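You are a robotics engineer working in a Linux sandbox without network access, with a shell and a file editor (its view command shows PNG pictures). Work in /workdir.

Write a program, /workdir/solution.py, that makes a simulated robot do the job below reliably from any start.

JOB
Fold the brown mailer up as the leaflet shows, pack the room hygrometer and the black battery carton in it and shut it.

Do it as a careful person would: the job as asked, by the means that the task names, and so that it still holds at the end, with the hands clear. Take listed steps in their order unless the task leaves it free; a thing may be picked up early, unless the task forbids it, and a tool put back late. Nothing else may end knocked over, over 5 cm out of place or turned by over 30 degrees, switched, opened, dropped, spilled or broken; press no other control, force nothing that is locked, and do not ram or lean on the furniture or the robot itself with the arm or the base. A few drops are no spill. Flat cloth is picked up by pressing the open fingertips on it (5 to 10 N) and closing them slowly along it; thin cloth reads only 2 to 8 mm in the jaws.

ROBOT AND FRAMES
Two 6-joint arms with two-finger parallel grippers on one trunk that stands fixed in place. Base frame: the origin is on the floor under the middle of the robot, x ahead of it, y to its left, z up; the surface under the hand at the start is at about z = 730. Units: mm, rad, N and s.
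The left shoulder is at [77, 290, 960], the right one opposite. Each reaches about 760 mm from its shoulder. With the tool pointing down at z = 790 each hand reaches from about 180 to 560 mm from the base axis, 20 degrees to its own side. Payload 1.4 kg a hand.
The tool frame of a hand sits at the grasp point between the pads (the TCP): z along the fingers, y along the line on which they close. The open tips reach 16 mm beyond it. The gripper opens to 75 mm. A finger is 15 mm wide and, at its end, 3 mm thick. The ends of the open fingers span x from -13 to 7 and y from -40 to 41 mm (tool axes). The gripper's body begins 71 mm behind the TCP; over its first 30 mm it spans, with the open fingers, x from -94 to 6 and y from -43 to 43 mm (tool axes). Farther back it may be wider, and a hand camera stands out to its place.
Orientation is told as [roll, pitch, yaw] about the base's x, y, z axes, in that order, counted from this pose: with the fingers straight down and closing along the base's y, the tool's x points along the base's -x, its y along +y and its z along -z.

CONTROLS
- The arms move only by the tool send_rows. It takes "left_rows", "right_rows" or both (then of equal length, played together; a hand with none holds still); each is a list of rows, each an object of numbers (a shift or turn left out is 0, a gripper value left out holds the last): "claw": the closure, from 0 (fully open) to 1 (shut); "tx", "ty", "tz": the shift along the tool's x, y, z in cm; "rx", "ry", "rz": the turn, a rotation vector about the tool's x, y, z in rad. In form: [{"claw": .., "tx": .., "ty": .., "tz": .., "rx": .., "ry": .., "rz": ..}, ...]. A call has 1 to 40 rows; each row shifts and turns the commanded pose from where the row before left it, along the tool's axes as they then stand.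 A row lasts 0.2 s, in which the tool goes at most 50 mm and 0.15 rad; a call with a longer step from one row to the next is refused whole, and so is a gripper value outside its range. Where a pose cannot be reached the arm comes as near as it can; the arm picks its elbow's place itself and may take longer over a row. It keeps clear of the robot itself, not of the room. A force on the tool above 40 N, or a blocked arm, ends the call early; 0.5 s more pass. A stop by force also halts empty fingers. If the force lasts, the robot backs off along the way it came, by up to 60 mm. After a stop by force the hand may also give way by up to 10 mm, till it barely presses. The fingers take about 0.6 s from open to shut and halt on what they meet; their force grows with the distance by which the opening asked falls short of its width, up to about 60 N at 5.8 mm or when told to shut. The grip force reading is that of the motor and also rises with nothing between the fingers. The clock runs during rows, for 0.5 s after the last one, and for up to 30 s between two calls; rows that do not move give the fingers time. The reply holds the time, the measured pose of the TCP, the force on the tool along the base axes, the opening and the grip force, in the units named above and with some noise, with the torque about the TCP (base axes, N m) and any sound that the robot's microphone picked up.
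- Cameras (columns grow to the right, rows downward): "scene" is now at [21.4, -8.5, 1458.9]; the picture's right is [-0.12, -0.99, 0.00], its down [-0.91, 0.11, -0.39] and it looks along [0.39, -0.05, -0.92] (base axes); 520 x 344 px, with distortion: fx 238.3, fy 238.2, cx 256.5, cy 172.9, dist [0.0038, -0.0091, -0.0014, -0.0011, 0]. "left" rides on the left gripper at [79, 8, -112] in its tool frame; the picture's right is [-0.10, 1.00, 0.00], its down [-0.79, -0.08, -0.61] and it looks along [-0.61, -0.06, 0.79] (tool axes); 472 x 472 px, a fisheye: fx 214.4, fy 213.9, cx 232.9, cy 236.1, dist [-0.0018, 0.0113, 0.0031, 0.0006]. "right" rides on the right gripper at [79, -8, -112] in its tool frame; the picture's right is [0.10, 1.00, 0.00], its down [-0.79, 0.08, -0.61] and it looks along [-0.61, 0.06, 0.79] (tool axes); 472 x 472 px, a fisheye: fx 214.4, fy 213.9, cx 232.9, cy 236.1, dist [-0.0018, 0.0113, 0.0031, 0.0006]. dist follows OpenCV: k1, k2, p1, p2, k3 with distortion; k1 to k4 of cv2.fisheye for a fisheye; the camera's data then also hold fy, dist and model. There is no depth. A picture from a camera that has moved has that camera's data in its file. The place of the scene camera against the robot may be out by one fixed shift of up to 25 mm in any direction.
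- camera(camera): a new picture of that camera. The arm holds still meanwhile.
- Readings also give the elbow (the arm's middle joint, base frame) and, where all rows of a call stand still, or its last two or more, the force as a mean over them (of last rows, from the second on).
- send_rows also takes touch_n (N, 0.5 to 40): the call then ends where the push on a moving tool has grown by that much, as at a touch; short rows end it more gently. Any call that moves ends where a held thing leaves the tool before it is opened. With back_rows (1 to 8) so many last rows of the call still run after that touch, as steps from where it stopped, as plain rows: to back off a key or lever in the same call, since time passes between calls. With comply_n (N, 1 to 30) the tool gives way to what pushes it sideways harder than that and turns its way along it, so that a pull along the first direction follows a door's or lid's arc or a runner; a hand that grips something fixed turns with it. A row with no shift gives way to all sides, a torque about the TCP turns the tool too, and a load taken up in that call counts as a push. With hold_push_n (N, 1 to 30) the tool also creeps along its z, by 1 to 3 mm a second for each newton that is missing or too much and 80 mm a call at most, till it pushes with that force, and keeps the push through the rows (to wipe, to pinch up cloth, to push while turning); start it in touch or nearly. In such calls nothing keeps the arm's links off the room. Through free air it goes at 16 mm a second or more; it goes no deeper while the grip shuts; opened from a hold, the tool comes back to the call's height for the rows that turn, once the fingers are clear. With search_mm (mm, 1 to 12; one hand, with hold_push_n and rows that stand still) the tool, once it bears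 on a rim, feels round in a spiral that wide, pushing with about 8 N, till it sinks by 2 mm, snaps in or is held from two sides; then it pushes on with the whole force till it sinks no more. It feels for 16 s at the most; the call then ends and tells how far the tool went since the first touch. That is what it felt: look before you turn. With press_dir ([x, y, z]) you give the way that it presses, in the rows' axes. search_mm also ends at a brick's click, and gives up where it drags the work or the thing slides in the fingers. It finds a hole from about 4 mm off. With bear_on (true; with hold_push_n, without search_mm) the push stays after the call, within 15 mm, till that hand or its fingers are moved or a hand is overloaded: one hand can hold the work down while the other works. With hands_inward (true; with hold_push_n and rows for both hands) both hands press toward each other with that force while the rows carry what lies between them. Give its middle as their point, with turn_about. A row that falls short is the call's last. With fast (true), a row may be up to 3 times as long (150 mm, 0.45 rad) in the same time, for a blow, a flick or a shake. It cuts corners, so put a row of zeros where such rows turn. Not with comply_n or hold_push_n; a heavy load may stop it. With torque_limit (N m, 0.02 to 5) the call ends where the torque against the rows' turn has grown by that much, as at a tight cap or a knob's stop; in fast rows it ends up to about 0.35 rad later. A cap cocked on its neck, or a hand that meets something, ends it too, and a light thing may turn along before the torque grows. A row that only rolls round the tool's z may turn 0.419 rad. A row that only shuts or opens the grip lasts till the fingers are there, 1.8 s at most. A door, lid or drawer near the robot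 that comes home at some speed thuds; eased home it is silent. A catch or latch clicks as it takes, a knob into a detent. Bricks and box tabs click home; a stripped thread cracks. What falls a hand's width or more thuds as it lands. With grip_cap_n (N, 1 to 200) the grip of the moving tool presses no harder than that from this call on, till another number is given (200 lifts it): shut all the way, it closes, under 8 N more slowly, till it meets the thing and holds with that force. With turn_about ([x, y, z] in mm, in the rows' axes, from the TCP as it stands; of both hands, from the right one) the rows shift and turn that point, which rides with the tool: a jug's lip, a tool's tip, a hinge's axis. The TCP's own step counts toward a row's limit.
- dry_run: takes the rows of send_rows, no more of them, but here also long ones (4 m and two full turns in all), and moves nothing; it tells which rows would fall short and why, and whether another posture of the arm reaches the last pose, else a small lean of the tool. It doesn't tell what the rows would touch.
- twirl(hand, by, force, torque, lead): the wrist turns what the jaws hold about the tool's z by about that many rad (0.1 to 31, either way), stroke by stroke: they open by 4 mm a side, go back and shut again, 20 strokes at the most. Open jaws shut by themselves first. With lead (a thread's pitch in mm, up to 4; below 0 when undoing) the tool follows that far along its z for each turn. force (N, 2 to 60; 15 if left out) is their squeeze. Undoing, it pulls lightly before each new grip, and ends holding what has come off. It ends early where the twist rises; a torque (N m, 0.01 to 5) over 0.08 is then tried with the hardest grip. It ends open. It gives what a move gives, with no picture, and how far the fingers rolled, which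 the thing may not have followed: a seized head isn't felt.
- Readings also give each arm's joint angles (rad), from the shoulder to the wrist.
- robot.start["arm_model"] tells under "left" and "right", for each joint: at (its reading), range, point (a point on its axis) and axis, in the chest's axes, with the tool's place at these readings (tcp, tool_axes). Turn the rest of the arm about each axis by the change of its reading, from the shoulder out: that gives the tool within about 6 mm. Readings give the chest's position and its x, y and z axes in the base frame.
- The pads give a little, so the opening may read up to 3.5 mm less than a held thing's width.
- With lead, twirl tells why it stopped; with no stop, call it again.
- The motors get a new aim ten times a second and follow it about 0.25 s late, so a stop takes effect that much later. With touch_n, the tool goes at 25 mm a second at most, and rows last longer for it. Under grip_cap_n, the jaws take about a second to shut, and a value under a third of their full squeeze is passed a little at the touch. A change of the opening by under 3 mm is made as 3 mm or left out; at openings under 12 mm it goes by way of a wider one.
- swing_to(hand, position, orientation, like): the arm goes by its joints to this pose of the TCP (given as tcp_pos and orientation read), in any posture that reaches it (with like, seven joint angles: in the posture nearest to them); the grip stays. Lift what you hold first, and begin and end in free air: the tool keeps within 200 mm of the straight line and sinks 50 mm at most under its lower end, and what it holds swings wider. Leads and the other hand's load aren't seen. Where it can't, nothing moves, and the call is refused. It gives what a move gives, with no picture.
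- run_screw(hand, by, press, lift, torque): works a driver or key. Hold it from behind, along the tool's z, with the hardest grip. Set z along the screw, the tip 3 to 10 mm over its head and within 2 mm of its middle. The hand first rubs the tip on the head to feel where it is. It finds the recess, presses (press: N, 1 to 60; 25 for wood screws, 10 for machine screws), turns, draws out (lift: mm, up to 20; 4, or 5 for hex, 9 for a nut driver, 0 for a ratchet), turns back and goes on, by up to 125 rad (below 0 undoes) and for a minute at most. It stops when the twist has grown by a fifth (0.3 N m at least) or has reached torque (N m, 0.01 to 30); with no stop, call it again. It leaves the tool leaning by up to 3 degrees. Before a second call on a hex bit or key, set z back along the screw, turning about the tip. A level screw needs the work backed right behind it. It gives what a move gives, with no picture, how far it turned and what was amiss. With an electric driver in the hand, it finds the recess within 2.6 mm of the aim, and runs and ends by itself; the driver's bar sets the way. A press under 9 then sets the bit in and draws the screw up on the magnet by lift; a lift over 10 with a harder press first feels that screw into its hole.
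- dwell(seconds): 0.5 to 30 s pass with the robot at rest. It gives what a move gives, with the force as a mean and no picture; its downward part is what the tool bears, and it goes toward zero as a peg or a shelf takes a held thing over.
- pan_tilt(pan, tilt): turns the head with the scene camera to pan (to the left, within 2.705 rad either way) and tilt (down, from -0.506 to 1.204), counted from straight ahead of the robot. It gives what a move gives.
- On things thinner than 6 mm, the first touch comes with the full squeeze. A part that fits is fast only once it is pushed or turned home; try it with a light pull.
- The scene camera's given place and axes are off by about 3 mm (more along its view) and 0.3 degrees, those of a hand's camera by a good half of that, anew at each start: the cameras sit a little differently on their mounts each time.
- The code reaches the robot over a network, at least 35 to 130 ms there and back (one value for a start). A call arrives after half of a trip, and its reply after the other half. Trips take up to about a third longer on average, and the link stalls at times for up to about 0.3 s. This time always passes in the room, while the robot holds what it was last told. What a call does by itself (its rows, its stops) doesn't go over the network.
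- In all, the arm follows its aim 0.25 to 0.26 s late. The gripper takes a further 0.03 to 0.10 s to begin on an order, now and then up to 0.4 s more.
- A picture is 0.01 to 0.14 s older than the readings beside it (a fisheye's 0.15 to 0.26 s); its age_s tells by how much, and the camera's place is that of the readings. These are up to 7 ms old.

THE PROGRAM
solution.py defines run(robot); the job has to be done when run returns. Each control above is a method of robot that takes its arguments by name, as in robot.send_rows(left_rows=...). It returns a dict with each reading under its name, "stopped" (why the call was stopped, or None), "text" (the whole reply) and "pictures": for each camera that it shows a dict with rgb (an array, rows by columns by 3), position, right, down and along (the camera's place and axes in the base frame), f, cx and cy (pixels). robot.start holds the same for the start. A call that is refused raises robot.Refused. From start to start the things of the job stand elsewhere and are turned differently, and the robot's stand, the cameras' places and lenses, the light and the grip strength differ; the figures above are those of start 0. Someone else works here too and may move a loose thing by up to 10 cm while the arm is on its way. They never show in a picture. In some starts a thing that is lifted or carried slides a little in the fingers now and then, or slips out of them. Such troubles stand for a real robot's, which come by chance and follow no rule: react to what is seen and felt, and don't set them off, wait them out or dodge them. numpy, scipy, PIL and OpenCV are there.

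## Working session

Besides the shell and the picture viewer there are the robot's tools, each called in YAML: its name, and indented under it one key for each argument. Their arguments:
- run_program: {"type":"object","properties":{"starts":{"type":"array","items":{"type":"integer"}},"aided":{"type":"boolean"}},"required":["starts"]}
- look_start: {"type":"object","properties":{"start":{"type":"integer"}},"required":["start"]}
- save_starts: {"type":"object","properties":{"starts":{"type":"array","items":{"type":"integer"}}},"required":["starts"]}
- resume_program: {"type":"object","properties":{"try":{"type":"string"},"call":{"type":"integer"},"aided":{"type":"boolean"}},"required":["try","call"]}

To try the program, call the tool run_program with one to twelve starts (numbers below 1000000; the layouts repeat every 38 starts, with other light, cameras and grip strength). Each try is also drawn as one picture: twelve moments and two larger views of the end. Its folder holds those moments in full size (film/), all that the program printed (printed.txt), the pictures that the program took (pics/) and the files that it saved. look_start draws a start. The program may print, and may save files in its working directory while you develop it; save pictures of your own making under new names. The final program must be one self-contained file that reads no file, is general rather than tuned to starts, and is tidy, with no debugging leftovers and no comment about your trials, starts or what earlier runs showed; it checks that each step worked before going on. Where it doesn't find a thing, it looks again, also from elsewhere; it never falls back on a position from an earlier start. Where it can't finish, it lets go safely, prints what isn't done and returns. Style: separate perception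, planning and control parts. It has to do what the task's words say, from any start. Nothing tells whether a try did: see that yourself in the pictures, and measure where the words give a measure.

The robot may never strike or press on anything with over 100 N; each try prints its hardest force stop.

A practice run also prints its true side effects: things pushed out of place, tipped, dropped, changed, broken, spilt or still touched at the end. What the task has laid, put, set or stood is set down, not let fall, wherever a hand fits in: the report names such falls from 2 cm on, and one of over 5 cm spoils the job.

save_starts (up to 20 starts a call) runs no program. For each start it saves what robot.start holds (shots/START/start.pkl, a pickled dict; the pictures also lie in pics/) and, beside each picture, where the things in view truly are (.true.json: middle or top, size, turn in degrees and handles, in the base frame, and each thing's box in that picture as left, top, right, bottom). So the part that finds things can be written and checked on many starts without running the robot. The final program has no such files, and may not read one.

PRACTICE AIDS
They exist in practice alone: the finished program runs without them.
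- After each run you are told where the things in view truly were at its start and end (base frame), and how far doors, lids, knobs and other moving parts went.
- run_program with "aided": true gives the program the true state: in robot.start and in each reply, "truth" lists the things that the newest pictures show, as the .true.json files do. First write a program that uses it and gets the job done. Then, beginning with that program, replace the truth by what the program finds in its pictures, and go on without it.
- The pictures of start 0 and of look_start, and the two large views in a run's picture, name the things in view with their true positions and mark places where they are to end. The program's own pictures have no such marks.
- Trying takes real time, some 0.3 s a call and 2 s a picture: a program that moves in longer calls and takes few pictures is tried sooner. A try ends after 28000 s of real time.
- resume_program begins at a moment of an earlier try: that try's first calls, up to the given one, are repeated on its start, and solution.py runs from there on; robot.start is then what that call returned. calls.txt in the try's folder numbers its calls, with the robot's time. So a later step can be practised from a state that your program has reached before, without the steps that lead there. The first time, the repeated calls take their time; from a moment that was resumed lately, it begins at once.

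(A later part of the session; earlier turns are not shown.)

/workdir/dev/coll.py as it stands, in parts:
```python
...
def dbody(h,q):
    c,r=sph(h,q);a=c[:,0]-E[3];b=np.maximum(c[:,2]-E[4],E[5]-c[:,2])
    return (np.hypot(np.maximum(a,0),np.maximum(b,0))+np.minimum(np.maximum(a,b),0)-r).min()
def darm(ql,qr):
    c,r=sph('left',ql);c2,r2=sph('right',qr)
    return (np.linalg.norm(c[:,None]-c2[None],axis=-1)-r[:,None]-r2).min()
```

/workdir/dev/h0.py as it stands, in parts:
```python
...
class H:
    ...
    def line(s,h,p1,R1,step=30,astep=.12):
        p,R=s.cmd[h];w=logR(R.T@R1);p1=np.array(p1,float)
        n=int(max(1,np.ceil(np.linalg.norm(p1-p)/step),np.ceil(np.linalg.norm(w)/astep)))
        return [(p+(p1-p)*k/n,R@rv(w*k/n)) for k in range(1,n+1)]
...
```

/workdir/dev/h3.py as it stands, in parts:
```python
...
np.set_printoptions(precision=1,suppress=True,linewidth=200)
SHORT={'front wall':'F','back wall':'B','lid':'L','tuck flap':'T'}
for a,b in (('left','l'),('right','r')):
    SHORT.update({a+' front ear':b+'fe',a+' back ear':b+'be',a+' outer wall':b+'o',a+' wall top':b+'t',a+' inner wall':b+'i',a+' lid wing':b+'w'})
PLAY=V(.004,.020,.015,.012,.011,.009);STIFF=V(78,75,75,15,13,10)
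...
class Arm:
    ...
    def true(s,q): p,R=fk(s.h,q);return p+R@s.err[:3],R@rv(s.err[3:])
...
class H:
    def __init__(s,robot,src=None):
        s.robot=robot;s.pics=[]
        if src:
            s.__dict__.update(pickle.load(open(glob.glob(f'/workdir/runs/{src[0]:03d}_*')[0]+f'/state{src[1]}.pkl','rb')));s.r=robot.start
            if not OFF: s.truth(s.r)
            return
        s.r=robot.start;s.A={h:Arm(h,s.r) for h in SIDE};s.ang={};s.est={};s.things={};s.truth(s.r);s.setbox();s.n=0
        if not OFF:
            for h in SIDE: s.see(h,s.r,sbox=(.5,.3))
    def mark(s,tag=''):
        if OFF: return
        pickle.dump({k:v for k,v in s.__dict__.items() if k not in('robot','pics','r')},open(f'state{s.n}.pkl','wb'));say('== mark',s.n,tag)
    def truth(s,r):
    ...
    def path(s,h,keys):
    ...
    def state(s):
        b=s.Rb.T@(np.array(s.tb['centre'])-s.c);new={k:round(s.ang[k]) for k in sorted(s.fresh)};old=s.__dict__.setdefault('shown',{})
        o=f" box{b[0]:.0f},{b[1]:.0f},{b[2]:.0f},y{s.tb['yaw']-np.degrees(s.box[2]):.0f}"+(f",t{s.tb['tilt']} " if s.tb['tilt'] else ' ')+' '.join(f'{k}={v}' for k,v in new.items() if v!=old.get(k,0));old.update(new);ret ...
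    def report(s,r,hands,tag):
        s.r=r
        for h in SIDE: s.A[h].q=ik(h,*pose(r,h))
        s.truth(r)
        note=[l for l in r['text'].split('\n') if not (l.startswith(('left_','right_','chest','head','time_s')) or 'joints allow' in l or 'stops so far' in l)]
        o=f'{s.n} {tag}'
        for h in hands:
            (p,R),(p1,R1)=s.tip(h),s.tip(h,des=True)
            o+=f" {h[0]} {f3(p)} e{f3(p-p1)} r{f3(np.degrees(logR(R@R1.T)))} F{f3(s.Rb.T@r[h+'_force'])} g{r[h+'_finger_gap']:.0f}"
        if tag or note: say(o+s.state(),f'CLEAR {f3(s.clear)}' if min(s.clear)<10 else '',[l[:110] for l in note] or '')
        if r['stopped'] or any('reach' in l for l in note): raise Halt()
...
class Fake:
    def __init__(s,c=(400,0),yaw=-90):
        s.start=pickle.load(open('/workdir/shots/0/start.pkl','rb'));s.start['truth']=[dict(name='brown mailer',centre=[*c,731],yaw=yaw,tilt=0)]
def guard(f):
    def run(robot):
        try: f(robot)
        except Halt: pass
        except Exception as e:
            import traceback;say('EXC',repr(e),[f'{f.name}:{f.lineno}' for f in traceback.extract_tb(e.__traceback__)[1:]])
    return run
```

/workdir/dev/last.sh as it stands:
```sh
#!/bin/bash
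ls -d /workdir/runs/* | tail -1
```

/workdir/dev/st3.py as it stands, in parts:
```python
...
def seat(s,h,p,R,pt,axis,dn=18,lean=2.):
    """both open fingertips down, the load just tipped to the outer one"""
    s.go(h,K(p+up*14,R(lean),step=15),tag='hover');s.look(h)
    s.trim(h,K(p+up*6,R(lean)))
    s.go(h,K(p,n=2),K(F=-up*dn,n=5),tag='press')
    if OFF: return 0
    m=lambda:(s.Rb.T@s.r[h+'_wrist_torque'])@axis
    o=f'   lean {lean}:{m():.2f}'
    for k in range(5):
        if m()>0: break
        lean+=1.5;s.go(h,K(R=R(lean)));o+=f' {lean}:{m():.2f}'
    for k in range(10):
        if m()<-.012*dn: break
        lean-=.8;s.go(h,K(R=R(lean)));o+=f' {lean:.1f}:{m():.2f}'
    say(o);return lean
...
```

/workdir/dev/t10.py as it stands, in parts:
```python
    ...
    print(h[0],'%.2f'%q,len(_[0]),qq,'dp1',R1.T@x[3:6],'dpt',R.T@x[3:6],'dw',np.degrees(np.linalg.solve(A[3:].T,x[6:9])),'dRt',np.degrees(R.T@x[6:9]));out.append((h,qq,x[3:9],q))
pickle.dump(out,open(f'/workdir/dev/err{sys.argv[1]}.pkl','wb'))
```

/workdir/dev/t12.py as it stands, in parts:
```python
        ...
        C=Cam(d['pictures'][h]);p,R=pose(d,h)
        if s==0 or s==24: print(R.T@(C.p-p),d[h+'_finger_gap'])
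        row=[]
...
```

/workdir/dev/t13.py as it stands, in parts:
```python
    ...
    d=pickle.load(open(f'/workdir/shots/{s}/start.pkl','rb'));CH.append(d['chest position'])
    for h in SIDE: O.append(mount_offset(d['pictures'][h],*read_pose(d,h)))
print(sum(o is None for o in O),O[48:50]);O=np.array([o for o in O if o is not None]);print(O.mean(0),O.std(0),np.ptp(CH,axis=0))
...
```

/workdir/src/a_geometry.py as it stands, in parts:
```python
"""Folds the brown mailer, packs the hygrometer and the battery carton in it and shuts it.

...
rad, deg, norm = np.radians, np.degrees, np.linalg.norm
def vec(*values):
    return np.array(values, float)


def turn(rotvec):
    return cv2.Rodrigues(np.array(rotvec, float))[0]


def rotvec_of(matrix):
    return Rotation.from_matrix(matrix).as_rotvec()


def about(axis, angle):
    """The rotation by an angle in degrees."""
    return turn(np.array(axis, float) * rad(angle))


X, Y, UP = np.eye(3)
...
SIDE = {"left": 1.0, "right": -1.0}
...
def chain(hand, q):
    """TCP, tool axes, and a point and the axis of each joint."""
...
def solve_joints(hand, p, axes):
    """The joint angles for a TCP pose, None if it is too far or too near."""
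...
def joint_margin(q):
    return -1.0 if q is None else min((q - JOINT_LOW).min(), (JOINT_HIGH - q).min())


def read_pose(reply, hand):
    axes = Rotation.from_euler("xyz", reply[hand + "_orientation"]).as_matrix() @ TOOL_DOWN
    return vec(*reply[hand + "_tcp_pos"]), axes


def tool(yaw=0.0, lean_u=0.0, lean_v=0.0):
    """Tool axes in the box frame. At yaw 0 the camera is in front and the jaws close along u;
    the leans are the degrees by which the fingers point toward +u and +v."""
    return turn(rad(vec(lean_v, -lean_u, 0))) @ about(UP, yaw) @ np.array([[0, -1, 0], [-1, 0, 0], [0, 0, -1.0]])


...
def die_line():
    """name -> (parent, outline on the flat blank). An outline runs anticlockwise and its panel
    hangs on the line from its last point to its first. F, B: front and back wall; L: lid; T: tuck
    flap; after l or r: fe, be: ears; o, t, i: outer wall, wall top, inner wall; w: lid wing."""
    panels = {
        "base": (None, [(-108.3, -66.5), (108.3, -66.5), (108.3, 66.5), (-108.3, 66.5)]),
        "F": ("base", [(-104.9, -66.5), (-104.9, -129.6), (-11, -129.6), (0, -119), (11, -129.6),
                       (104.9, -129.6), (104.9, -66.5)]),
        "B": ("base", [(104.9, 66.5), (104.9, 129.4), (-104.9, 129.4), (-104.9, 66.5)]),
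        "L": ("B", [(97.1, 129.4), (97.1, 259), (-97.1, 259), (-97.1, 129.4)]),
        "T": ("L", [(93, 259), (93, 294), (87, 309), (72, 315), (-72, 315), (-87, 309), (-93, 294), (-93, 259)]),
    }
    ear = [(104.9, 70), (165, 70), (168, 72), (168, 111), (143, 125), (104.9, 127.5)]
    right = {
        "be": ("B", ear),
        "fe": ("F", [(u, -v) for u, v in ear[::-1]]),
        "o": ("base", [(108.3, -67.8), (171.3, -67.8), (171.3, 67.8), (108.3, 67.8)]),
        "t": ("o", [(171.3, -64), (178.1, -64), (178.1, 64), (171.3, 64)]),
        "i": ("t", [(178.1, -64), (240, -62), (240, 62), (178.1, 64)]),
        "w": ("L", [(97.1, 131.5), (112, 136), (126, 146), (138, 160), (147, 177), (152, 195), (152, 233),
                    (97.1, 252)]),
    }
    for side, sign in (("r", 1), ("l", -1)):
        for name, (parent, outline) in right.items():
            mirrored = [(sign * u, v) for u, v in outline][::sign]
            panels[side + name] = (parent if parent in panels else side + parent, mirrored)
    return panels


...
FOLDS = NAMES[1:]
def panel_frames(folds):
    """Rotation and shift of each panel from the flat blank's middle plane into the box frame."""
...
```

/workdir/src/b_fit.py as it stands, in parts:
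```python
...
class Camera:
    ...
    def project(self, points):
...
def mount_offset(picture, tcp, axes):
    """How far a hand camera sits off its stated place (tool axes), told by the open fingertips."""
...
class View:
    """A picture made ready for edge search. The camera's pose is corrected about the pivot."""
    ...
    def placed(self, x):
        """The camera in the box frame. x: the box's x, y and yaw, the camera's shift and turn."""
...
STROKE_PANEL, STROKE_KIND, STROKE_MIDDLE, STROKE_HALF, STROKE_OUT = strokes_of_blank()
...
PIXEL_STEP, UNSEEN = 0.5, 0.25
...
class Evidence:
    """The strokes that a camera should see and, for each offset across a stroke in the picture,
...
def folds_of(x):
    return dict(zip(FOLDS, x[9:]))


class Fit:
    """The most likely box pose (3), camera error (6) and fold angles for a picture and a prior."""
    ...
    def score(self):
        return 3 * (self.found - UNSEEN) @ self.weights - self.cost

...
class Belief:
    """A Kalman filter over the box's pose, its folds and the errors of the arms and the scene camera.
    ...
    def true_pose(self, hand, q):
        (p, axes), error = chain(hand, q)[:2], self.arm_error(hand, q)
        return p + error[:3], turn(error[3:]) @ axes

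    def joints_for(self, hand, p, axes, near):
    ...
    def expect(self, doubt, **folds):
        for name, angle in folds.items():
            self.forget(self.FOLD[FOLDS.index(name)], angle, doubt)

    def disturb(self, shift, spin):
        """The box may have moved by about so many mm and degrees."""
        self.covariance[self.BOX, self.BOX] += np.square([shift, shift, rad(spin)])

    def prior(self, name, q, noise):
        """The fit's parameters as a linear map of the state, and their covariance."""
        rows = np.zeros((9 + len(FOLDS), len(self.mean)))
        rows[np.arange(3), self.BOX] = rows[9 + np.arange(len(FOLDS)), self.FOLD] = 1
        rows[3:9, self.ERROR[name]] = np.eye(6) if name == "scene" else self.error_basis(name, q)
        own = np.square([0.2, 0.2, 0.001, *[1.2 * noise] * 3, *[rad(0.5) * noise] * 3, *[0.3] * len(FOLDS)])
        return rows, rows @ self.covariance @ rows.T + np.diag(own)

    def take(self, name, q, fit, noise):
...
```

```bash
cd /workdir/src; cat > d_control.py <<'E'
from b_fit import *

# ============================================================================================
# Control: keyframes in the box frame, played on soft joints
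# ============================================================================================

JOINT_STIFFNESS = vec(78, 75, 75, 15, 13, 10)
JOINT_PLAY = vec(0.004, 0.020, 0.015, 0.012, 0.011, 0.009)
OPEN = 75.0
TIP = vec(1, 0, 16)
NO_FORCE = np.zeros(3)


class Trouble(Exception):
    """A step did not go as planned."""


class Key:
    """A keyframe: the tool's point `tip` at p with these axes, pushing with `force`, the jaws at `gap`.
    What is left out stays. The way there is straight, or by the joints with swing."""

    def __init__(self, p=None, axes=None, force=None, gap=None, tip=None, rows=None, pace=20, swing=False):
        self.p, self.axes, self.force, self.gap, self.tip = p, axes, force, gap, tip
        self.rows, self.pace, self.swing = rows, pace, swing


class Arm:
    """What one arm has been told. Its command leads the wanted joint angles by the bend that the
    wanted force causes and by the friction's dead band."""

    def __init__(self, hand, reply):
        self.hand, self.gap, self.tip = hand, OPEN, TIP
        self.restart(*read_pose(reply, hand))

    def restart(self, p, axes):
        self.command = p, axes
        self.q = self.wanted = self.loaded = solve_joints(self.hand, p, axes)
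        self.drift, self.bias, self.force = np.zeros(6), np.zeros(6), NO_FORCE

    def lead(self, q, force, tip):
        p, axes, points, joints = chain(self.hand, q)
        loaded = q + self.bias + np.cross(joints, p + axes @ tip - points) @ force / 1000 / JOINT_STIFFNESS
        self.drift = np.clip(self.drift + (loaded - self.loaded) / 0.002, -1, 1)
        self.wanted, self.loaded, self.force, self.tip = q, loaded, force, tip
        return chain(self.hand, loaded + self.drift * JOINT_PLAY)[:2]

    def rows_needed(self, p, axes):
        return max(norm(p - self.command[0]) / 49, norm(rotvec_of(self.command[1].T @ axes)) / 0.147)

    def rows_to(self, p, axes, gap, count):
        start, start_axes = self.command
        spin, rows = rotvec_of(start_axes.T @ axes) / count, []
        for k in range(count):
            shift = (start_axes @ turn(spin * k)).T @ (p - start) / count / 10
            rows.append(dict(zip(("tx", "ty", "tz", "rx", "ry", "rz", "claw"), map(float, [*shift, *spin, 1 - gap / OPEN]))))
        self.command, self.gap = (p, axes), gap
        return rows


class Rig:
    """The robot, with what is believed about it and about the box."""

    def __init__(self, robot):
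        self.robot, self.reply, self.belief = robot, robot.start, Belief()
        self.arms = {hand: Arm(hand, robot.start) for hand in SIDE}

    def in_box(self, hand, q, tip):
        p, axes = self.belief.true_pose(hand, q)
        return self.belief.axes.T @ (p + axes @ tip - self.belief.origin), self.belief.axes.T @ axes

    def where(self, hand, tip=None):
        arm = self.arms[hand]
        return self.in_box(hand, arm.q, arm.tip if tip is None else tip)

    def aim(self, hand, tip=None):
        arm = self.arms[hand]
        return self.in_box(hand, arm.wanted, arm.tip if tip is None else tip)

    def gap(self, hand):
        return self.reply[hand + "_finger_gap"]

    def torque(self, hand):
        return self.belief.axes.T @ self.reply[hand + "_wrist_torque"]

    def joints(self, hand, p, axes, tip=TIP):
        axes = self.belief.axes @ axes
        return self.belief.joints_for(hand, self.belief.origin + self.belief.axes @ p - axes @ tip, axes,
                                      self.arms[hand].wanted)

    def plan(self, hand, keys):
        """One state of the arm for each row: joints, force, tip and gap."""
        arm, states = self.arms[hand], []
        q, force, tip, gap = arm.wanted, arm.force, arm.tip, arm.gap

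        def reach(p, axes):
            joints = self.joints(hand, p, axes, tip)
            if joint_margin(joints) < 0:
                raise Trouble(f"the {hand} hand cannot reach {np.round(p)}")
            return joints

        for key in keys:
            tip = tip if key.tip is None else vec(*key.tip)
            p, axes = self.in_box(hand, q, tip)
            shift = np.zeros(3) if key.p is None else vec(*key.p) - p
            spin = np.zeros(3) if key.axes is None else rotvec_of(axes.T @ key.axes)
            push = np.zeros(3) if key.force is None else self.belief.axes @ vec(*key.force) - force
            widen = 0 if key.gap is None else key.gap - gap
            stride = reach(p + shift, axes @ turn(spin)) - q
            count = key.rows or int(np.ceil(max(0.1, norm(shift) / (35 if key.swing else key.pace), norm(spin) / 0.12,
                                                norm(push) / 5, np.abs(stride).max() / 0.12)))
            for t in np.arange(1, count + 1) / count:
                joints = q + stride * t if key.swing else reach(p + shift * t, axes @ turn(spin * t))
                states.append((joints, force + push * t, tip, gap + widen * t))
            q, force, gap = q + stride, force + push, gap + widen
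        return states

    def play(self, keys, rest=1, **options):
        """Plays keyframes for one or both hands, then rests for some rows."""
        plans = {hand: self.plan(hand, keys[hand]) for hand in keys}
        rows = {hand: [] for hand in keys}
        for hand in keys:
            if any(key.swing for key in keys[hand]):
                self.arms[hand].bias, self.belief.residue[hand] = np.zeros(6), np.zeros(6)
        for k in range(max(map(len, plans.values())) + rest):
            states = {hand: plan[min(k, len(plan) - 1)] for hand, plan in plans.items()}
            goals = {hand: self.arms[hand].lead(*states[hand][:3]) for hand in keys}
            count = int(np.ceil(max(0.1, *(self.arms[hand].rows_needed(*goals[hand]) for hand in keys))))
            for hand in keys:
                rows[hand] += self.arms[hand].rows_to(*goals[hand], states[hand][3], count)
        for first in range(0, max(map(len, rows.values())), 40):
            self.send({hand: rows[hand][first:first + 40] for hand in keys}, options)

    def send(self, rows, options):
        self.read(self.robot.send_rows(**{hand + "_rows": rows[hand] for hand in rows}, **options))
        if self.reply["stopped"] or "out of reach" in self.reply["text"]:
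            for hand in rows:
                self.arms[hand].restart(*read_pose(self.reply, hand))
            raise Trouble(self.reply["stopped"] or "a pose was out of reach")

    def read(self, reply):
        self.reply = reply
        for hand, arm in self.arms.items():
            q = solve_joints(hand, *read_pose(reply, hand))
            arm.q = arm.wanted if q is None else q

    def move(self, hand, *keys, **options):
        self.play({hand: keys}, **options)

    def trim(self, hand, *keys, **options):
        """Moves on from rest in free air, making up for what the arm now lags."""
        arm = self.arms[hand]
        arm.bias = arm.bias + 0.8 * np.clip(arm.wanted - arm.q, -0.02, 0.02)
        self.move(hand, *(keys or [Key()]), **options)

    def view(self, name, picture=None):
        picture = picture or self.robot.camera(camera=name)["pictures"][name]
        if name not in SIDE:
            return View(picture)
        tcp, axes = read_pose(self.reply, name)
        mount = self.belief.mount
        if mount[name] is None and self.gap(name) > OPEN - 0.6:
            mount[name] = mount_offset(picture, tcp, axes)
        return View(picture, tcp, 0.0 if mount[name] is None else axes @ mount[name])

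    def look(self, name, options=({},), picture=None):
        """Updates the belief from a picture. Each option is another guess at some of the folds."""
        view = self.view(name, picture)
        q = self.arms[name].q if name in SIDE else None
        noise = 0.3 if q is None else 1 + norm(self.arms[name].force) / 10
        rows, covariance = self.belief.prior(name, q, noise)
        fits = []
        for option in options:
            guess = rows @ self.belief.mean
            guess[[9 + FOLDS.index(fold) for fold in option]] = list(option.values())
            fits.append((Fit(view, guess, covariance), option))
        fit, option = max(fits, key=lambda pair: pair[0].score())
        if fit.quality > 0.33:
            self.belief.mean[[self.belief.FOLD[FOLDS.index(fold)] for fold in option]] = list(option.values())
            self.belief.take(name, q, fit, noise)
        return fit

E
cat > dev.py <<'E'
"""development hooks: logging against the truth, marks, offline check"""
import os,sys,glob,pickle,traceback,linecache
from d_control import *
import d_control
sys.path.insert(0,'/workdir/dev');import coll
OFF=bool(os.environ.get('OFF'))
np.set_printoptions(precision=1,suppress=True,linewidth=200)
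SHORT={'front wall':'F','back wall':'B','lid':'L','tuck flap':'T'}
for a,b in (('left','l'),('right','r')):
    SHORT.update({a+' front ear':b+'fe',a+' back ear':b+'be',a+' outer wall':b+'o',a+' wall top':b+'t',a+' inner wall':b+'i',a+' lid wing':b+'w'})
def f3(v): return ','.join(f'{x:.0f}' for x in v).replace('-0,','0,')
def say(*a): print(*a) if OFF else print(*a,file=open('log.txt','a'))
def site():
    fr=[f for f in traceback.extract_stack() if os.path.basename(f.filename) in('e_steps.py','solution.py','x.py')]
    return f'{fr[-1].name[:9]}:{fr[-1].lineno}' if fr else ''
def draw(view,x,scale=2):
    folds=folds_of(x);ev=Evidence(view,x,folds,2);cam=view.placed(x);R,t=panel_frames(folds)
    im=cv2.resize(view.rgb[...,::-1],None,fx=scale,fy=scale,interpolation=cv2.INTER_CUBIC)
    for i,f,rr in zip(ev.strokes,ev.flat,ev.likeness):
        uv=(cam.project(np.array([f-STROKE_HALF[i]*.4,f+STROKE_HALF[i]*.4])@R[STROKE_PANEL[i]].T+t[STROKE_PANEL[i]])+.5)*scale-.5;v=rr[3:6].max()
        cv2.line(im,*(tuple(np.round(a*16).astype(int)) for a in uv),(255,0,0) if v==UNSEEN else (0,200,0) if v>.4 else (0,0,255),1,cv2.LINE_AA,4)
    return im
class Dev(Rig):
    cheat=False;quiet=()
    def __init__(s,robot,src=None):
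        if src:
            s.__dict__.update(pickle.load(open(glob.glob(f'/workdir/runs/{src[0]:03d}_*')[0]+f'/state{src[1]}.pkl','rb')));s.robot=robot;s.pics=[];return
        Rig.__init__(s,robot);s.n=0;s.pics=[];s.ang={};s.things={};s.shown={};s.tb=None;s.truth(robot.start)
    def seed(s):
        s.belief.mean[:3]=*s.tb['centre'][:2],rad(s.tb['yaw']);s.belief.disturb(3,1)
        if not OFF:
            for c in('left','right','scene'): s.look(c,picture=s.robot.start['pictures'][c])
    def mark(s,tag=''):
        if OFF: return
        d={k:v for k,v in s.__dict__.items() if k not in('robot','pics')};d['reply']={k:v for k,v in s.reply.items() if k!='pictures'}
        pickle.dump(d,open(f'state{s.n}.pkl','wb'));say('== mark',s.n,tag)
    def truth(s,r):
        for t in r.get('truth') or []:
            s.things[t['name']]=t
            if t['name']=='brown mailer': s.tb=t
            elif 'now' in t and t['name'].startswith('brown'): s.ang[SHORT[t['name'][13:]]]=t['now']
    def state(s):
        if not s.tb: return ''
        b=s.belief.axes.T@(np.array(s.tb['centre'])-s.belief.origin);new={k:round(v) for k,v in s.ang.items()}
        o=f" box{b[0]:.0f},{b[1]:.0f},{b[2]:.0f},y{s.tb['yaw']-deg(s.belief.mean[2]):.0f}"+(f",t{s.tb['tilt']} " if s.tb['tilt'] else ' ')+' '.join(f'{k}={v}' for k,v in sorted(new.items()) if v!=s.shown.get(k,0));s.shown=new;return o
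    def play(s,keys,**kw):
        s.clear=vec(999,999,999);lead=Arm.lead
        def spy(arm,*a):
            o=lead(arm,*a);qc={h:A.loaded+A.drift*JOINT_PLAY for h,A in s.arms.items()}
            s.clear=np.minimum(s.clear,[coll.dbody(arm.hand,qc[arm.hand]),coll.darm(qc['left'],qc['right']),100*joint_margin(qc[arm.hand])]);return o
        Arm.lead=spy
        try: Rig.play(s,keys,**kw)
        finally: Arm.lead=lead
    def send(s,rows,options):
        if OFF:
            for A in s.arms.values(): A.q=A.wanted
            if min(s.clear*vec(1,1,2))<float(os.environ.get('CL',15)): say(site(),'clear',f3(s.clear),*(f3(s.where(h)[0]) for h in rows))
            return
        s.n+=1;s.hands=list(rows);s.at=site();Rig.send(s,rows,options)
    def read(s,r):
        Rig.read(s,r);s.truth(r);o=f'{s.n} {s.at}'
        note=[l[:130] for l in r['text'].split('\n') if not (l.startswith(('left_','right_','chest','head','time_s')) or 'joints allow' in l or 'stops so far' in l)]
        for h in s.hands:
            (p,R),(p1,R1)=s.where(h),s.aim(h);a=deg(rotvec_of(R@R1.T))
            o+=f" {h[0]} {f3(p)} e{f3(p-p1)}"+(f" r{f3(a)}" if norm(a)>2 else '')+f" F{f3(s.belief.axes.T@r[h+'_force'])} g{r[h+'_finger_gap']:.0f}"
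        say(o+s.state(),f'CLEAR {f3(s.clear)}' if min(s.clear)<8 else '',note or '')
    def view(s,name,picture=None):
        if picture is None:
            r=s.robot.camera(camera=name);s.n+=1;s.truth(r);picture=r['pictures'][name]
        s.v=Rig.view(s,name,picture)
        pickle.dump(dict(name=name,pic=picture,reply={k:v for k,v in s.reply.items() if k!='pictures'},belief=s.belief,arms=s.arms,ang=s.ang,tb=s.tb,things=s.things),open(f'pic{s.n:03d}{name[0]}.pkl','wb'));return s.v
    def look(s,name,options=({},),picture=None):
        if OFF: return None
        sd=np.sqrt(np.diag(s.belief.covariance))[s.belief.FOLD];fit=Rig.look(s,name,options,picture);f=s.belief.folds
        say(f"{s.n} LOOK {name[0]} q{fit.quality:.2f} c{fit.cost:.0f} n{len(fit.found)}"+(f" tip {f3(s.where(name)[0])}" if name in SIDE else '')+s.state(),*(f'{k}~{f[k]:.0f}({s.ang.get(k,0):.0f})' for k,d in zip(FOLDS,sd) if d>2.5 or abs(f[k]-s.ang.get(k,f[k]))>2.5))
        cv2.imwrite(f'fit{s.n:03d}{name[0]}.png',draw(s.v,fit.x))
        if s.cheat:
            for k,v in s.ang.items(): s.belief.expect(1,**{k:v})
        return fit
class Fake:
    def __init__(s,c=(400,0),yaw=-90):
        s.start=pickle.load(open('/workdir/shots/0/start.pkl','rb'));s.start['truth']=[dict(name='brown mailer',centre=[*c,731],yaw=yaw,tilt=0)]
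def guard(f):
    def run(robot):
        try: f(robot)
        except Exception as e: say('EXC',repr(e)[:200],[f'{f.name}:{f.lineno}' for f in traceback.extract_tb(e.__traceback__)[1:]])
    return run
E
cat > /workdir/dev/off.sh <<'E'
#!/bin/sh
cd /workdir; OFF=1 python3 -c "
import sys;sys.path.insert(0,'/workdir');sys.path.insert(0,'/workdir/src')
import solution,dev;solution.run(dev.Fake($1))"
E
cat > x.py <<'E'
from dev import *
K=Key
def seat(s,h,p,R,axis,dn=18):
    lean=-3.5
    s.move(h,K(p+UP*14,R(lean),pace=15));s.look(h)
    s.trim(h,K(p+UP*6,R(lean)))
    s.move(h,K(p+UP*1.5,rows=2),K(force=-UP*dn,rows=5))
    if OFF: return 0
    m=lambda:s.torque(h)@axis
    o=f'   lean {lean}:{m():.2f}'
    for k in range(4):
        if m()>0: break
        lean-=1.5;s.move(h,K(axes=R(lean)));o+=f' {lean}:{m():.2f}'
    for k in range(10):
        if m()<-.012*dn: break
        lean+=.8;s.move(h,K(axes=R(lean)));o+=f' {lean:.1f}:{m():.2f}'
    say(o);return lean
def frontwall(s,h='left',u=-55,sl=15,top=46):
    out=-Y;axis=np.cross(out,UP);R0=tool(-90*SIDE[h],sl*SIDE[h],0);sg=-np.sign(R0[:,1]@out);x=-8;dn=18
    R=lambda a:about(axis,a)@R0
    p=vec(u,-60.5,2.8);pt=vec(x,37.5*sg,16)
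    s.move(h,K(p+UP*40,R(2),NO_FORCE,75,pt,swing=True))
    seat(s,h,p,R,axis)
    s.look(h)
    for st in range(2):
        s.move(h,K(gap=0,rows=1),rest=4,grip_cap_n=10)
        g=66 if OFF else s.gap(h);pg=vec(x,sg*g/2,16);p1=s.aim(h,pg)[0]
        for a in (15,30,top): s.move(h,K(p1,R(a),tip=pg),rest=0)
        s.move(h,K(force=-UP*3,rows=2),K(p1,gap=75,tip=pt,rows=2),K(p+UP*8,force=NO_FORCE))
        s.move(h,K(axes=R(3)));s.belief.expect(8,F=25+28*st);s.belief.disturb(3,1);s.look(h)
        s.trim(h,K(p,rows=2),K(force=-UP*dn))
        s.mark()
E
cat > ../solution.py <<'E'
import sys; sys.path.insert(0,'/workdir/src')
from x import *
@guard
def run(robot):
    s=Dev(robot);s.seed()
    s.move('right',K((260,0,150),tool(30),swing=True))
    frontwall(s)
    s.look('scene')
E
sh ../dev/off.sh "(359,28),-87"
```

```text
seat:7 clear 0,190,60 -55,-60,4
frontwall:26 clear 0,214,60 -55,-60,4
frontwall:31 clear 14,178,69 -55,-61,3
frontwall:26 clear 14,202,69 -55,-61,3
frontwall:31 clear 14,178,69 -55,-61,3
```

```bash
cd /workdir; sed -i 's/frontwall(s)/frontwall(s,u=45,top=42)/' solution.py; sh dev/off.sh "(383,107),-93"
```

```text
(no output)
```

run_program:
  starts: [5]
  aided: true

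```text
start 5: the program ran to its end; ended at 51 s after 27 calls; force stops 0; side effects: pk box is still touched; picture: runs/030_start5/film.png
truly, at the start (base frame, mm): brown mailer middle [383.0, 107.0, 731.0], turned -93.0 degrees; room hygrometer middle [391.0, 439.0, 740.0], turned -163.0 degrees; brown mailer inside top [387.0, 107.0, 733.0], turned -93.0 degrees; black battery carton middle [382.0, -193.0, 738.0], turned -78.0 degrees; brown mailer right front ear middle [279.0, -23.0, 731.0], turned to -0.0 degrees (shut 90.0, open 0.0); brown mailer right wall top middle [374.0, -68.0, 731.0], turned to 0.0 degrees (shut 90.0, open 0.0); brown mailer right outer wall middle [375.0, -33.0, 731.0], turned to 0.0 degrees (shut 90.0, open 0.0); brown mailer right inner wall middle [372.0, -102.0, 731.0], turned to 0.0 degrees (shut 90.0, open 0.0); brown mailer front wall middle [285.0, 112.0, 731.0], turned to 0.0 degrees (shut 90.0, open 0.0); brown mailer right back ear middle [472.0, -33.0, 731.0], turned to 0.0 degrees (shut 90.0, open 0.0); brown mailer back wall middle [481.0, 102.0, 731.0], turned to -0.0 degrees (shut 90.0, open 0.0); brown mailer left inner wall middle [394.0, 316.0, 731.0], turned to 0.0 degrees (shut 90.0, open 0.0); brown mailer left front ear middle [294.0, 247.0, 731.0], turned to -0.0 degrees (shut 90.0, open 0.0); brown mailer left wall top middle [392.0, 281.0, 731.0], turned to 0.0 degrees (shut 90.0, open 0.0); shield roof middle [495.0, 598.0, 738.0], turned -90.0 degrees; brown mailer right lid wing middle [572.0, -24.0, 731.0], turned to 0.0 degrees (shut 90.0, open 0.0)
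truly, at the end (base frame, mm): brown mailer middle [385.0, 113.0, 732.0], turned -92.0 degrees; brown mailer inside top [389.0, 113.0, 733.0], turned -92.0 degrees; black battery carton middle [382.0, -193.0, 738.0], turned -78.0 degrees; brown mailer front wall middle [288.0, 116.0, 733.0], turned to 2.3 degrees (shut 90.0, open 0.0); brown mailer right front ear middle [284.0, -19.0, 733.0], turned to 0.0 degrees (shut 90.0, open 0.0); brown mailer right outer wall middle [381.0, -27.0, 732.0], turned to 0.0 degrees (shut 90.0, open 0.0); brown mailer right wall top middle [380.0, -62.0, 732.0], turned to 0.0 degrees (shut 90.0, open 0.0); brown mailer left front ear middle [293.0, 251.0, 733.0], turned to 0.2 degrees (shut 90.0, open 0.0); brown mailer right inner wall middle [378.0, -96.0, 732.0], turned to 0.0 degrees (shut 90.0, open 0.0); brown mailer back wall middle [484.0, 110.0, 732.0], turned to -0.0 degrees (shut 90.0, open 0.0); brown mailer left outer wall middle [390.0, 253.0, 732.0], turned to 0.0 degrees (shut 90.0, open 0.0); brown mailer right back ear middle [478.0, -25.0, 732.0], turned to 0.0 degrees (shut 90.0, open 0.0); brown mailer left wall top middle [391.0, 288.0, 732.0], turned to -0.0 degrees (shut 90.0, open 0.0); brown mailer left inner wall middle [392.0, 322.0, 732.0], turned to -0.0 degrees (shut 90.0, open 0.0); blue plug middle [474.0, -350.0, 736.0], turned 0.0 degrees; brown mailer lid middle [580.0, 106.0, 732.0], turned to 0.1 degrees (shut 90.0, open 0.0)
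truly, parts that move: brown mailer right front ear turns from 90 (shut) to 0 (open) degrees: -0 at the start, -0 to -0 on the way, 0 at the end; brown mailer right wall top turns from 90 (shut) to 0 (open) degrees: 0 at the start, 0 to 0 on the way, 0 at the end; brown mailer right outer wall turns from 90 (shut) to 0 (open) degrees: 0 at the start, 0 to 0.2 on the way, 0 at the end; brown mailer right inner wall turns from 90 (shut) to 0 (open) degrees: 0 at the start, 0 to 0 on the way, 0 at the end; brown mailer front wall turns from 90 (shut) to 0 (open) degrees: 0 at the start, 0 to 2.4 on the way, 2.3 at the end; brown mailer right back ear turns from 90 (shut) to 0 (open) degrees: 0 at the start, 0 to 0 on the way, 0 at the end; brown mailer back wall turns from 90 (shut) to 0 (open) degrees: -0 at the start, -0.6 to -0 on the way, -0 at the end; brown mailer left inner wall turns from 90 (shut) to 0 (open) degrees: 0 at the start, 0 to 0 on the way, -0 at the end
```

```bash
cd /workdir; cat $(sh dev/last.sh)/log.txt
```

```text
0 LOOK l q0.64 c1 n122 tip -392,-193,231 box-0,0,1,y-0 
0 LOOK r q0.62 c0 n150 tip 155,-105,215 box-0,0,1,y-0 
0 LOOK s q0.63 c1 n137 box-1,0,1,y0 
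1 run:6 r 261,0,149 e1,0,-2 F1,0,1 g75 box-1,0,1,y0   
2 frontwall:22 l 42,-64,40 e-3,-4,-3 F-1,0,2 g75 box-1,0,1,y0   
3 seat:5 l 40,-65,14 e-5,-4,-3 F0,1,2 g75 box-1,0,1,y0   
4 LOOK l q0.57 c2 n71 tip 32,-62,16 box-2,1,1,y0 
5 seat:6 l 47,-57,11 e2,3,2 F-2,-1,1 g75 box-2,1,1,y0   
6 seat:7 l 45,-65,4 e0,-4,0 F0,3,26 g74 box-2,1,1,y0   
7 seat:16 l 45,-62,3 e0,-1,-1 F-1,3,23 g75 box-2,1,1,y0   
8 seat:16 l 46,-61,4 e1,-1,-0 F0,2,23 g75 box-2,1,1,y0   
9 seat:16 l 46,-61,4 e1,0,-1 F0,-2,22 g75 box-2,1,1,y0   
   lean -3.5:0.88 -2.7:0.83 -1.9:0.64 -1.1:-0.31
10 LOOK l q0.56 c3 n66 tip 47,-56,7 box-2,1,1,y0 
11 frontwall:26 l 46,-55,7 e0,1,-1 F0,-3,23 g73 box-2,1,1,y0   
12 frontwall:28 l 46,-50,6 e0,7,-1 F1,2,18 g58 box-2,1,2,y0 F=2  
13 frontwall:28 l 47,-41,0 e1,16,-8 r3,0,-0 F0,2,14 g32 box-2,-1,2,y0   
14 frontwall:28 l 48,-38,-10 e2,19,-17 r4,-1,-1 F1,2,12 g7 box-2,-4,2,y0   
15 frontwall:29 l 45,-64,14 e0,-4,3 F2,4,-1 g75 box-3,-5,2,y-1   
16 frontwall:30 l 47,-59,13 e2,1,2 F1,3,-1 g75 box-3,-4,2,y-1   
17 LOOK l q0.53 c4 n63 tip 48,-59,10 box-1,-1,2,y-0  F~7(2)
18 frontwall:31 l 44,-65,3 e-1,-4,-0 F1,-1,24 g74 box-1,-1,1,y-0   
== mark 18 
19 frontwall:26 l 46,-54,2 e1,7,-0 F0,1,22 g0 box-1,-4,2,y-0 B=-1 F=0  
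20 frontwall:28 l 47,-84,5 e2,14,-0 r3,1,1 F0,1,20 g0 box-1,-4,2,y-0   
21 frontwall:28 l 47,-82,5 e2,16,-1 r3,1,0 F0,1,20 g0 box-1,-4,2,y-0   
22 frontwall:28 l 48,-81,5 e2,17,-1 r3,0,0 F0,4,19 g0 box-1,-4,2,y-0   
23 frontwall:29 l 48,-55,11 e3,5,-0 F-3,-4,1 g75 box-1,14,2,y3 B=0 F=2  
24 frontwall:30 l 45,-61,10 e0,0,-1 F1,3,-2 g75 box-7,5,2,y2   
25 LOOK l q0.44 c4 n58 tip 48,-67,10 box-3,2,2,y0  F~46(2)
26 frontwall:31 l 46,-67,2 e1,-6,-1 F3,-2,24 g75 box-3,2,2,y0   
== mark 26 
27 LOOK s q0.54 c0 n95 box-3,2,2,y0  F~45(2)
```

```bash
cd /workdir; python3 - <<'E'
s=open('src/x.py').read()
s=s[:s.index('def frontwall')]+'''def frontwall(s,h='left',u=-40,tops=(42,42,42),sls=(0,0,0)):
    out=-Y;axis=np.cross(out,UP);dn=20;F=0
    for top,sl in zip(tops,sls):
        R0=tool(-90*SIDE[h],sl*SIDE[h],0);sg=-np.sign(R0[:,1]@out);x=-8 if sl else 0
        R=lambda a:about(axis,a)@R0
        p=vec(u,-61.5,2.8);pt=vec(x,37.5*sg,16)
        if F==0: s.move(h,K(p+UP*40,R(2),NO_FORCE,75,pt,swing=True))
        if F<8: seat(s,h,p,R,axis,dn)
        else: s.trim(h,K(p+UP*4,R(1)),K(p,rows=1),K(force=-UP*dn))
        s.mark()
        s.move(h,K(gap=0,rows=1),rest=4,grip_cap_n=13)
        g=66 if OFF else s.gap(h);pg=vec(x,sg*g/2,16);p1=s.aim(h,pg)[0]
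        for a in (4,10,20,30,top): s.move(h,K(p1,R(a),tip=pg),rest=0)
        s.move(h,K(force=-UP*3,rows=2),K(p1,gap=75,tip=pt,rows=2),K(p+UP*8,force=NO_FORCE))
        s.move(h,K(axes=R(3)));s.belief.expect(8,F=F+25);s.belief.disturb(3,1);s.look(h,[{'F':F},{'F':F+25}]);F=s.ang.get('F',25)
'''
open('src/x.py','w').write(s)
E
sed -i 's/frontwall(s,u=45,top=42)/s.cheat=True;frontwall(s,u=-30,tops=(38,38,38))/' solution.py; sh dev/off.sh "(383,107),-93"
```

```text
(no output)
```

run_program:
  starts: [5]
  aided: true

```text
start 5: the program ran to its end; ended at 71 s after 39 calls; force stops 0; side effects: none; picture: runs/031_start5/film.png
truly, at the start (base frame, mm): brown mailer middle [383.0, 107.0, 731.0], turned -93.0 degrees; room hygrometer middle [391.0, 439.0, 740.0], turned -163.0 degrees; brown mailer inside top [387.0, 107.0, 733.0], turned -93.0 degrees; black battery carton middle [382.0, -193.0, 738.0], turned -78.0 degrees; brown mailer right front ear middle [279.0, -23.0, 731.0], turned to -0.0 degrees (shut 90.0, open 0.0); brown mailer right wall top middle [374.0, -68.0, 731.0], turned to 0.0 degrees (shut 90.0, open 0.0); brown mailer right outer wall middle [375.0, -33.0, 731.0], turned to 0.0 degrees (shut 90.0, open 0.0); brown mailer right inner wall middle [372.0, -102.0, 731.0], turned to 0.0 degrees (shut 90.0, open 0.0); brown mailer front wall middle [285.0, 112.0, 731.0], turned to 0.0 degrees (shut 90.0, open 0.0); brown mailer right back ear middle [472.0, -33.0, 731.0], turned to 0.0 degrees (shut 90.0, open 0.0); brown mailer back wall middle [481.0, 102.0, 731.0], turned to -0.0 degrees (shut 90.0, open 0.0); brown mailer left inner wall middle [394.0, 316.0, 731.0], turned to 0.0 degrees (shut 90.0, open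 0.0); brown mailer left front ear middle [294.0, 247.0, 731.0], turned to -0.0 degrees (shut 90.0, open 0.0); brown mailer left wall top middle [392.0, 281.0, 731.0], turned to 0.0 degrees (shut 90.0, open 0.0); shield roof middle [495.0, 598.0, 738.0], turned -90.0 degrees; brown mailer right lid wing middle [572.0, -24.0, 731.0], turned to 0.0 degrees (shut 90.0, open 0.0)
truly, at the end (base frame, mm): brown mailer middle [385.0, 105.0, 732.0], turned -93.0 degrees; brown mailer inside top [389.0, 105.0, 733.0], turned -93.0 degrees; black battery carton middle [382.0, -193.0, 738.0], turned -78.0 degrees; brown mailer front wall middle [290.0, 110.0, 745.0], turned to 25.8 degrees (shut 90.0, open 0.0); brown mailer left front ear middle [298.0, 245.0, 745.0], turned to -0.0 degrees (shut 90.0, open 0.0); brown mailer left outer wall middle [391.0, 245.0, 732.0], turned to 0.0 degrees (shut 90.0, open 0.0); brown mailer right front ear middle [284.0, -25.0, 745.0], turned to 0.0 degrees (shut 90.0, open 0.0); brown mailer right inner wall middle [374.0, -103.0, 732.0], turned to -0.0 degrees (shut 90.0, open 0.0); brown mailer left wall top middle [393.0, 280.0, 732.0], turned to -0.0 degrees (shut 90.0, open 0.0); brown mailer right wall top middle [376.0, -69.0, 732.0], turned to -0.0 degrees (shut 90.0, open 0.0); brown mailer right outer wall middle [378.0, -34.0, 732.0], turned to 0.0 degrees (shut 90.0, open 0.0); brown mailer back wall middle [483.0, 101.0, 732.0], turned to 0.0 degrees (shut 90.0, open 0.0); brown mailer left inner wall middle [395.0, 314.0, 732.0], turned to -0.0 degrees (shut 90.0, open 0.0); brown mailer left back ear middle [488.0, 235.0, 732.0], turned to 0.0 degrees (shut 90.0, open 0.0); brown mailer right back ear middle [475.0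, -34.0, 732.0], turned to 0.0 degrees (shut 90.0, open 0.0); blue plug middle [474.0, -350.0, 736.0], turned 0.0 degrees
truly, parts that move: brown mailer right front ear turns from 90 (shut) to 0 (open) degrees: -0 at the start, -0 to -0 on the way, 0 at the end; brown mailer right wall top turns from 90 (shut) to 0 (open) degrees: 0 at the start, 0 to 0 on the way, -0 at the end; brown mailer right outer wall turns from 90 (shut) to 0 (open) degrees: 0 at the start, 0 to 0 on the way, 0 at the end; brown mailer right inner wall turns from 90 (shut) to 0 (open) degrees: 0 at the start, 0 to 0 on the way, -0 at the end; brown mailer front wall turns from 90 (shut) to 0 (open) degrees: 0 at the start, 0 to 57.1 on the way, 25.8 at the end; brown mailer right back ear turns from 90 (shut) to 0 (open) degrees: 0 at the start, 0 to 0 on the way, 0 at the end; brown mailer back wall turns from 90 (shut) to 0 (open) degrees: -0 at the start, -0 to -0 on the way, 0 at the end; brown mailer left inner wall turns from 90 (shut) to 0 (open) degrees: 0 at the start, 0 to 0 on the way, -0 at the end
```

```bash
cd /workdir; cat $(sh dev/last.sh)/log.txt | tail -n +6
```

```text
3 seat:5 l -34,-66,14 e-4,-4,-3 F0,1,2 g75 box-1,0,1,y0   
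4 LOOK l q0.60 c2 n81 tip -41,-64,17 box-2,1,1,y0 
5 seat:6 l -27,-58,11 e3,4,2 F-2,-1,1 g75 box-2,1,1,y0   
6 seat:7 l -28,-65,2 e2,-4,-2 F2,5,23 g74 box-2,1,1,y0   
7 seat:16 l -27,-63,1 e3,-1,-3 F1,4,19 g74 box-2,1,1,y0   
8 seat:16 l -27,-63,1 e3,-1,-4 F3,2,19 g75 box-2,1,2,y0   
9 seat:16 l -28,-62,1 e2,-1,-4 F2,-2,19 g75 box-2,1,1,y0   
   lean -3.5:0.73 -2.7:0.69 -1.9:0.56 -1.1:-0.76
== mark 9 
10 frontwall:28 l -28,-61,1 e2,0,-3 F0,-2,19 g71 box-2,1,1,y0   
11 frontwall:30 l -28,-61,1 e2,2,-3 F2,-2,18 g71 box-2,1,1,y0 F=5  
12 frontwall:30 l -28,-61,1 e2,2,-3 F1,-3,17 g71 box-2,1,1,y0 F=12  
13 frontwall:30 l -28,-61,2 e2,3,-3 F1,-1,18 g69 box-2,1,1,y0 F=23  
14 frontwall:30 l -27,-56,-2 e3,7,-7 F1,0,15 g50 box-1,2,2,y0 F=10  
15 frontwall:30 l -26,-50,-9 e4,13,-14 r2,-1,-1 F1,1,13 g25 box-1,-1,2,y0   
16 frontwall:31 l -26,-59,11 e4,3,0 F0,-1,-2 g75 box-2,1,2,y0   
17 frontwall:32 l -29,-60,11 e1,1,1 F2,3,-1 g75 box-2,1,2,y0   
18 LOOK l q0.55 c1 n67 tip -29,-60,10 box-2,1,2,y0  F~10(10)
19 frontwall:26 l -31,-68,-1 e-1,-6,-3 F1,-1,23 g75 box-2,1,2,y0   
== mark 19 
20 frontwall:28 l -31,-66,-1 e-1,-4,-4 F1,0,21 g65 box-2,-0,2,y0   
21 frontwall:30 l -31,-67,-0 e-1,-1,-3 F1,-2,19 g65 box-2,-0,2,y0 F=14  
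22 frontwall:30 l -31,-67,0 e-1,0,-3 F1,-2,19 g65 box-2,-0,2,y0 F=20  
23 frontwall:30 l -31,-66,0 e-1,0,-2 F1,-3,19 g63 box-2,-0,1,y0 F=31  
24 frontwall:30 l -31,-67,1 e-1,0,-2 F1,-2,18 g59 box-1,1,1,y0 F=37  
25 frontwall:30 l -31,-66,0 e-1,0,-3 F1,-1,18 g59 box-1,1,1,y0 F=45  
26 frontwall:31 l -26,-57,10 e4,4,-1 F0,0,-2 g75 box-1,2,2,y0 F=18  
27 frontwall:32 l -29,-61,12 e1,1,1 F2,2,-1 g75 box-1,2,2,y0   
28 LOOK l q0.59 c1 n68 tip -29,-63,11 box-1,0,2,y0  F~15(18)
29 frontwall:26 l -32,-69,-1 e-2,-7,-4 F1,0,22 g75 box-1,0,2,y0   
== mark 29 
30 frontwall:28 l -32,-64,-1 e-2,-3,-4 F0,1,21 g64 box-1,-1,2,y0   
31 frontwall:30 l -32,-68,-0 e-2,-1,-3 F2,-2,19 g63 box-1,-1,2,y0 F=22  
32 frontwall:30 l -32,-68,-0 e-2,-1,-3 F1,-1,17 g58 box-1,0,2,y0 F=29  
33 frontwall:30 l -32,-68,-0 e-2,-1,-3 F2,-2,18 g58 box-1,0,1,y0 F=38  
34 frontwall:30 l -32,-67,-0 e-2,0,-3 F1,-2,18 g56 box-1,0,1,y0 F=49  
35 frontwall:30 l -32,-67,-0 e-2,0,-3 F1,-2,18 g56 box-1,0,1,y0 F=57  
36 frontwall:31 l -28,-58,9 e2,3,-2 F0,1,-2 g75 box-0,1,2,y0 F=26  
37 frontwall:32 l -31,-62,11 e-1,0,0 F2,2,-2 g75 box-0,1,2,y0   
38 LOOK l q0.62 c0 n68 tip -32,-62,11 box-1,0,2,y0  F~21(26)
39 LOOK s q0.60 c0 n115 box-1,0,2,y0 
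```

```bash
cd /workdir/src; cat > ../dev/t14.py <<'E'
import sys;sys.path.insert(0,'/workdir/src')
from dev import *
import json
T={}
for s in range(38):
    t=json.load(open(f'/workdir/shots/{s}/pics/000_scene.true.json'));T[s]={x['name']:x for x in (t if isinstance(t,list) else t['things'])}
def ok(h,c,yaw,p,R,pt,F=20):
    Rb=about(UP,yaw);R=Rb@R;q=solve_joints(h,vec(*c,730)+Rb@p-R@pt,R)
    if joint_margin(q)<.08: return False
    pp,RR,P,A=chain(h,q);q=q+np.cross(A,pp+RR@pt-P)@(-UP*F)/1000/JOINT_STIFFNESS
    return joint_margin(q)>.03 and coll.dbody(h,q)>12
if __name__=='__main__':
  for s in range(38):
    m=T[s]['brown mailer'];c=m['centre'][:2];best=(-99,)
    for h in SIDE:
      for ty in (-90,90):
        for u0 in (-70,-35,35,70):
          R0=tool(ty);sg=np.sign(R0[1,1]);a=-5
          while a<85 and ok(h,c,m['yaw'],vec(u0,-61,3),about(-X,a)@R0,vec(0,37.5*sg,16)): a+=5
          best=max(best,(a-5,h[0],ty,u0))
    print(s,f3(c),int(m['yaw']),best,end=' | ' if s%3<2 else '\n')
E
python3 ../dev/t14.py
```

```text
0 339,-16 -112 (45, 'r', 90, -35) | 1 306,-10 -52 (55, 'l', -90, 70) | 2 386,-88 -110 (50, 'r', 90, 70)
3 384,139 -97 (45, 'l', 90, -35) | 4 387,26 -123 (60, 'r', 90, 70) | 5 383,107 -93 (45, 'l', 90, -70)
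6 414,13 -60 (50, 'l', -90, -70) | 7 352,66 -104 (45, 'l', 90, -70) | 8 367,66 -108 (45, 'r', 90, 70)
9 417,10 -63 (45, 'l', -90, -70) | 10 380,104 -97 (45, 'l', 90, -35) | 11 341,68 -78 (45, 'l', -90, 35)
12 281,-85 -64 (-10, 'r', 90, 70) | 13 353,7 -78 (45, 'l', -90, -35) | 14 406,105 -116 (35, 'r', 90, 70)
15 338,69 -101 (20, 'r', 90, -35) | 16 425,52 161 (60, 'l', 90, 70) | 17 390,-73 -78 (40, 'r', 90, 70)
18 357,118 -110 (45, 'l', 90, -35) | 19 435,-72 -106 (40, 'r', 90, 70) | 20 414,-91 -73 (35, 'r', 90, 70)
21 281,-18 -118 (-10, 'r', 90, 70) | 22 399,198 -60 (50, 'l', -90, -35) | 23 355,-6 -119 (55, 'r', 90, 35)
24 359,28 -87 (45, 'l', -90, -70) | 25 310,91 -112 (-10, 'r', 90, 70) | 26 314,4 -67 (40, 'l', -90, 70)
27 376,4 -113 (50, 'r', 90, 70) | 28 311,97 -64 (55, 'l', -90, 70) | 29 273,132 -64 (-10, 'r', 90, 70)
30 407,-16 -51 (60, 'l', -90, -70) | 31 296,30 -127 (-10, 'r', 90, 70) | 32 403,-67 -103 (45, 'r', 90, 70)
33 316,45 -85 (-10, 'r', 90, 70) | 34 369,-147 -55 (45, 'r', 90, 70) | 35 422,-53 -117 (45, 'r', 90, 70)
36 454,24 -136 (60, 'r', 90, 70) | 37 362,122 -57 (60, 'l', -90, -35) | 
```

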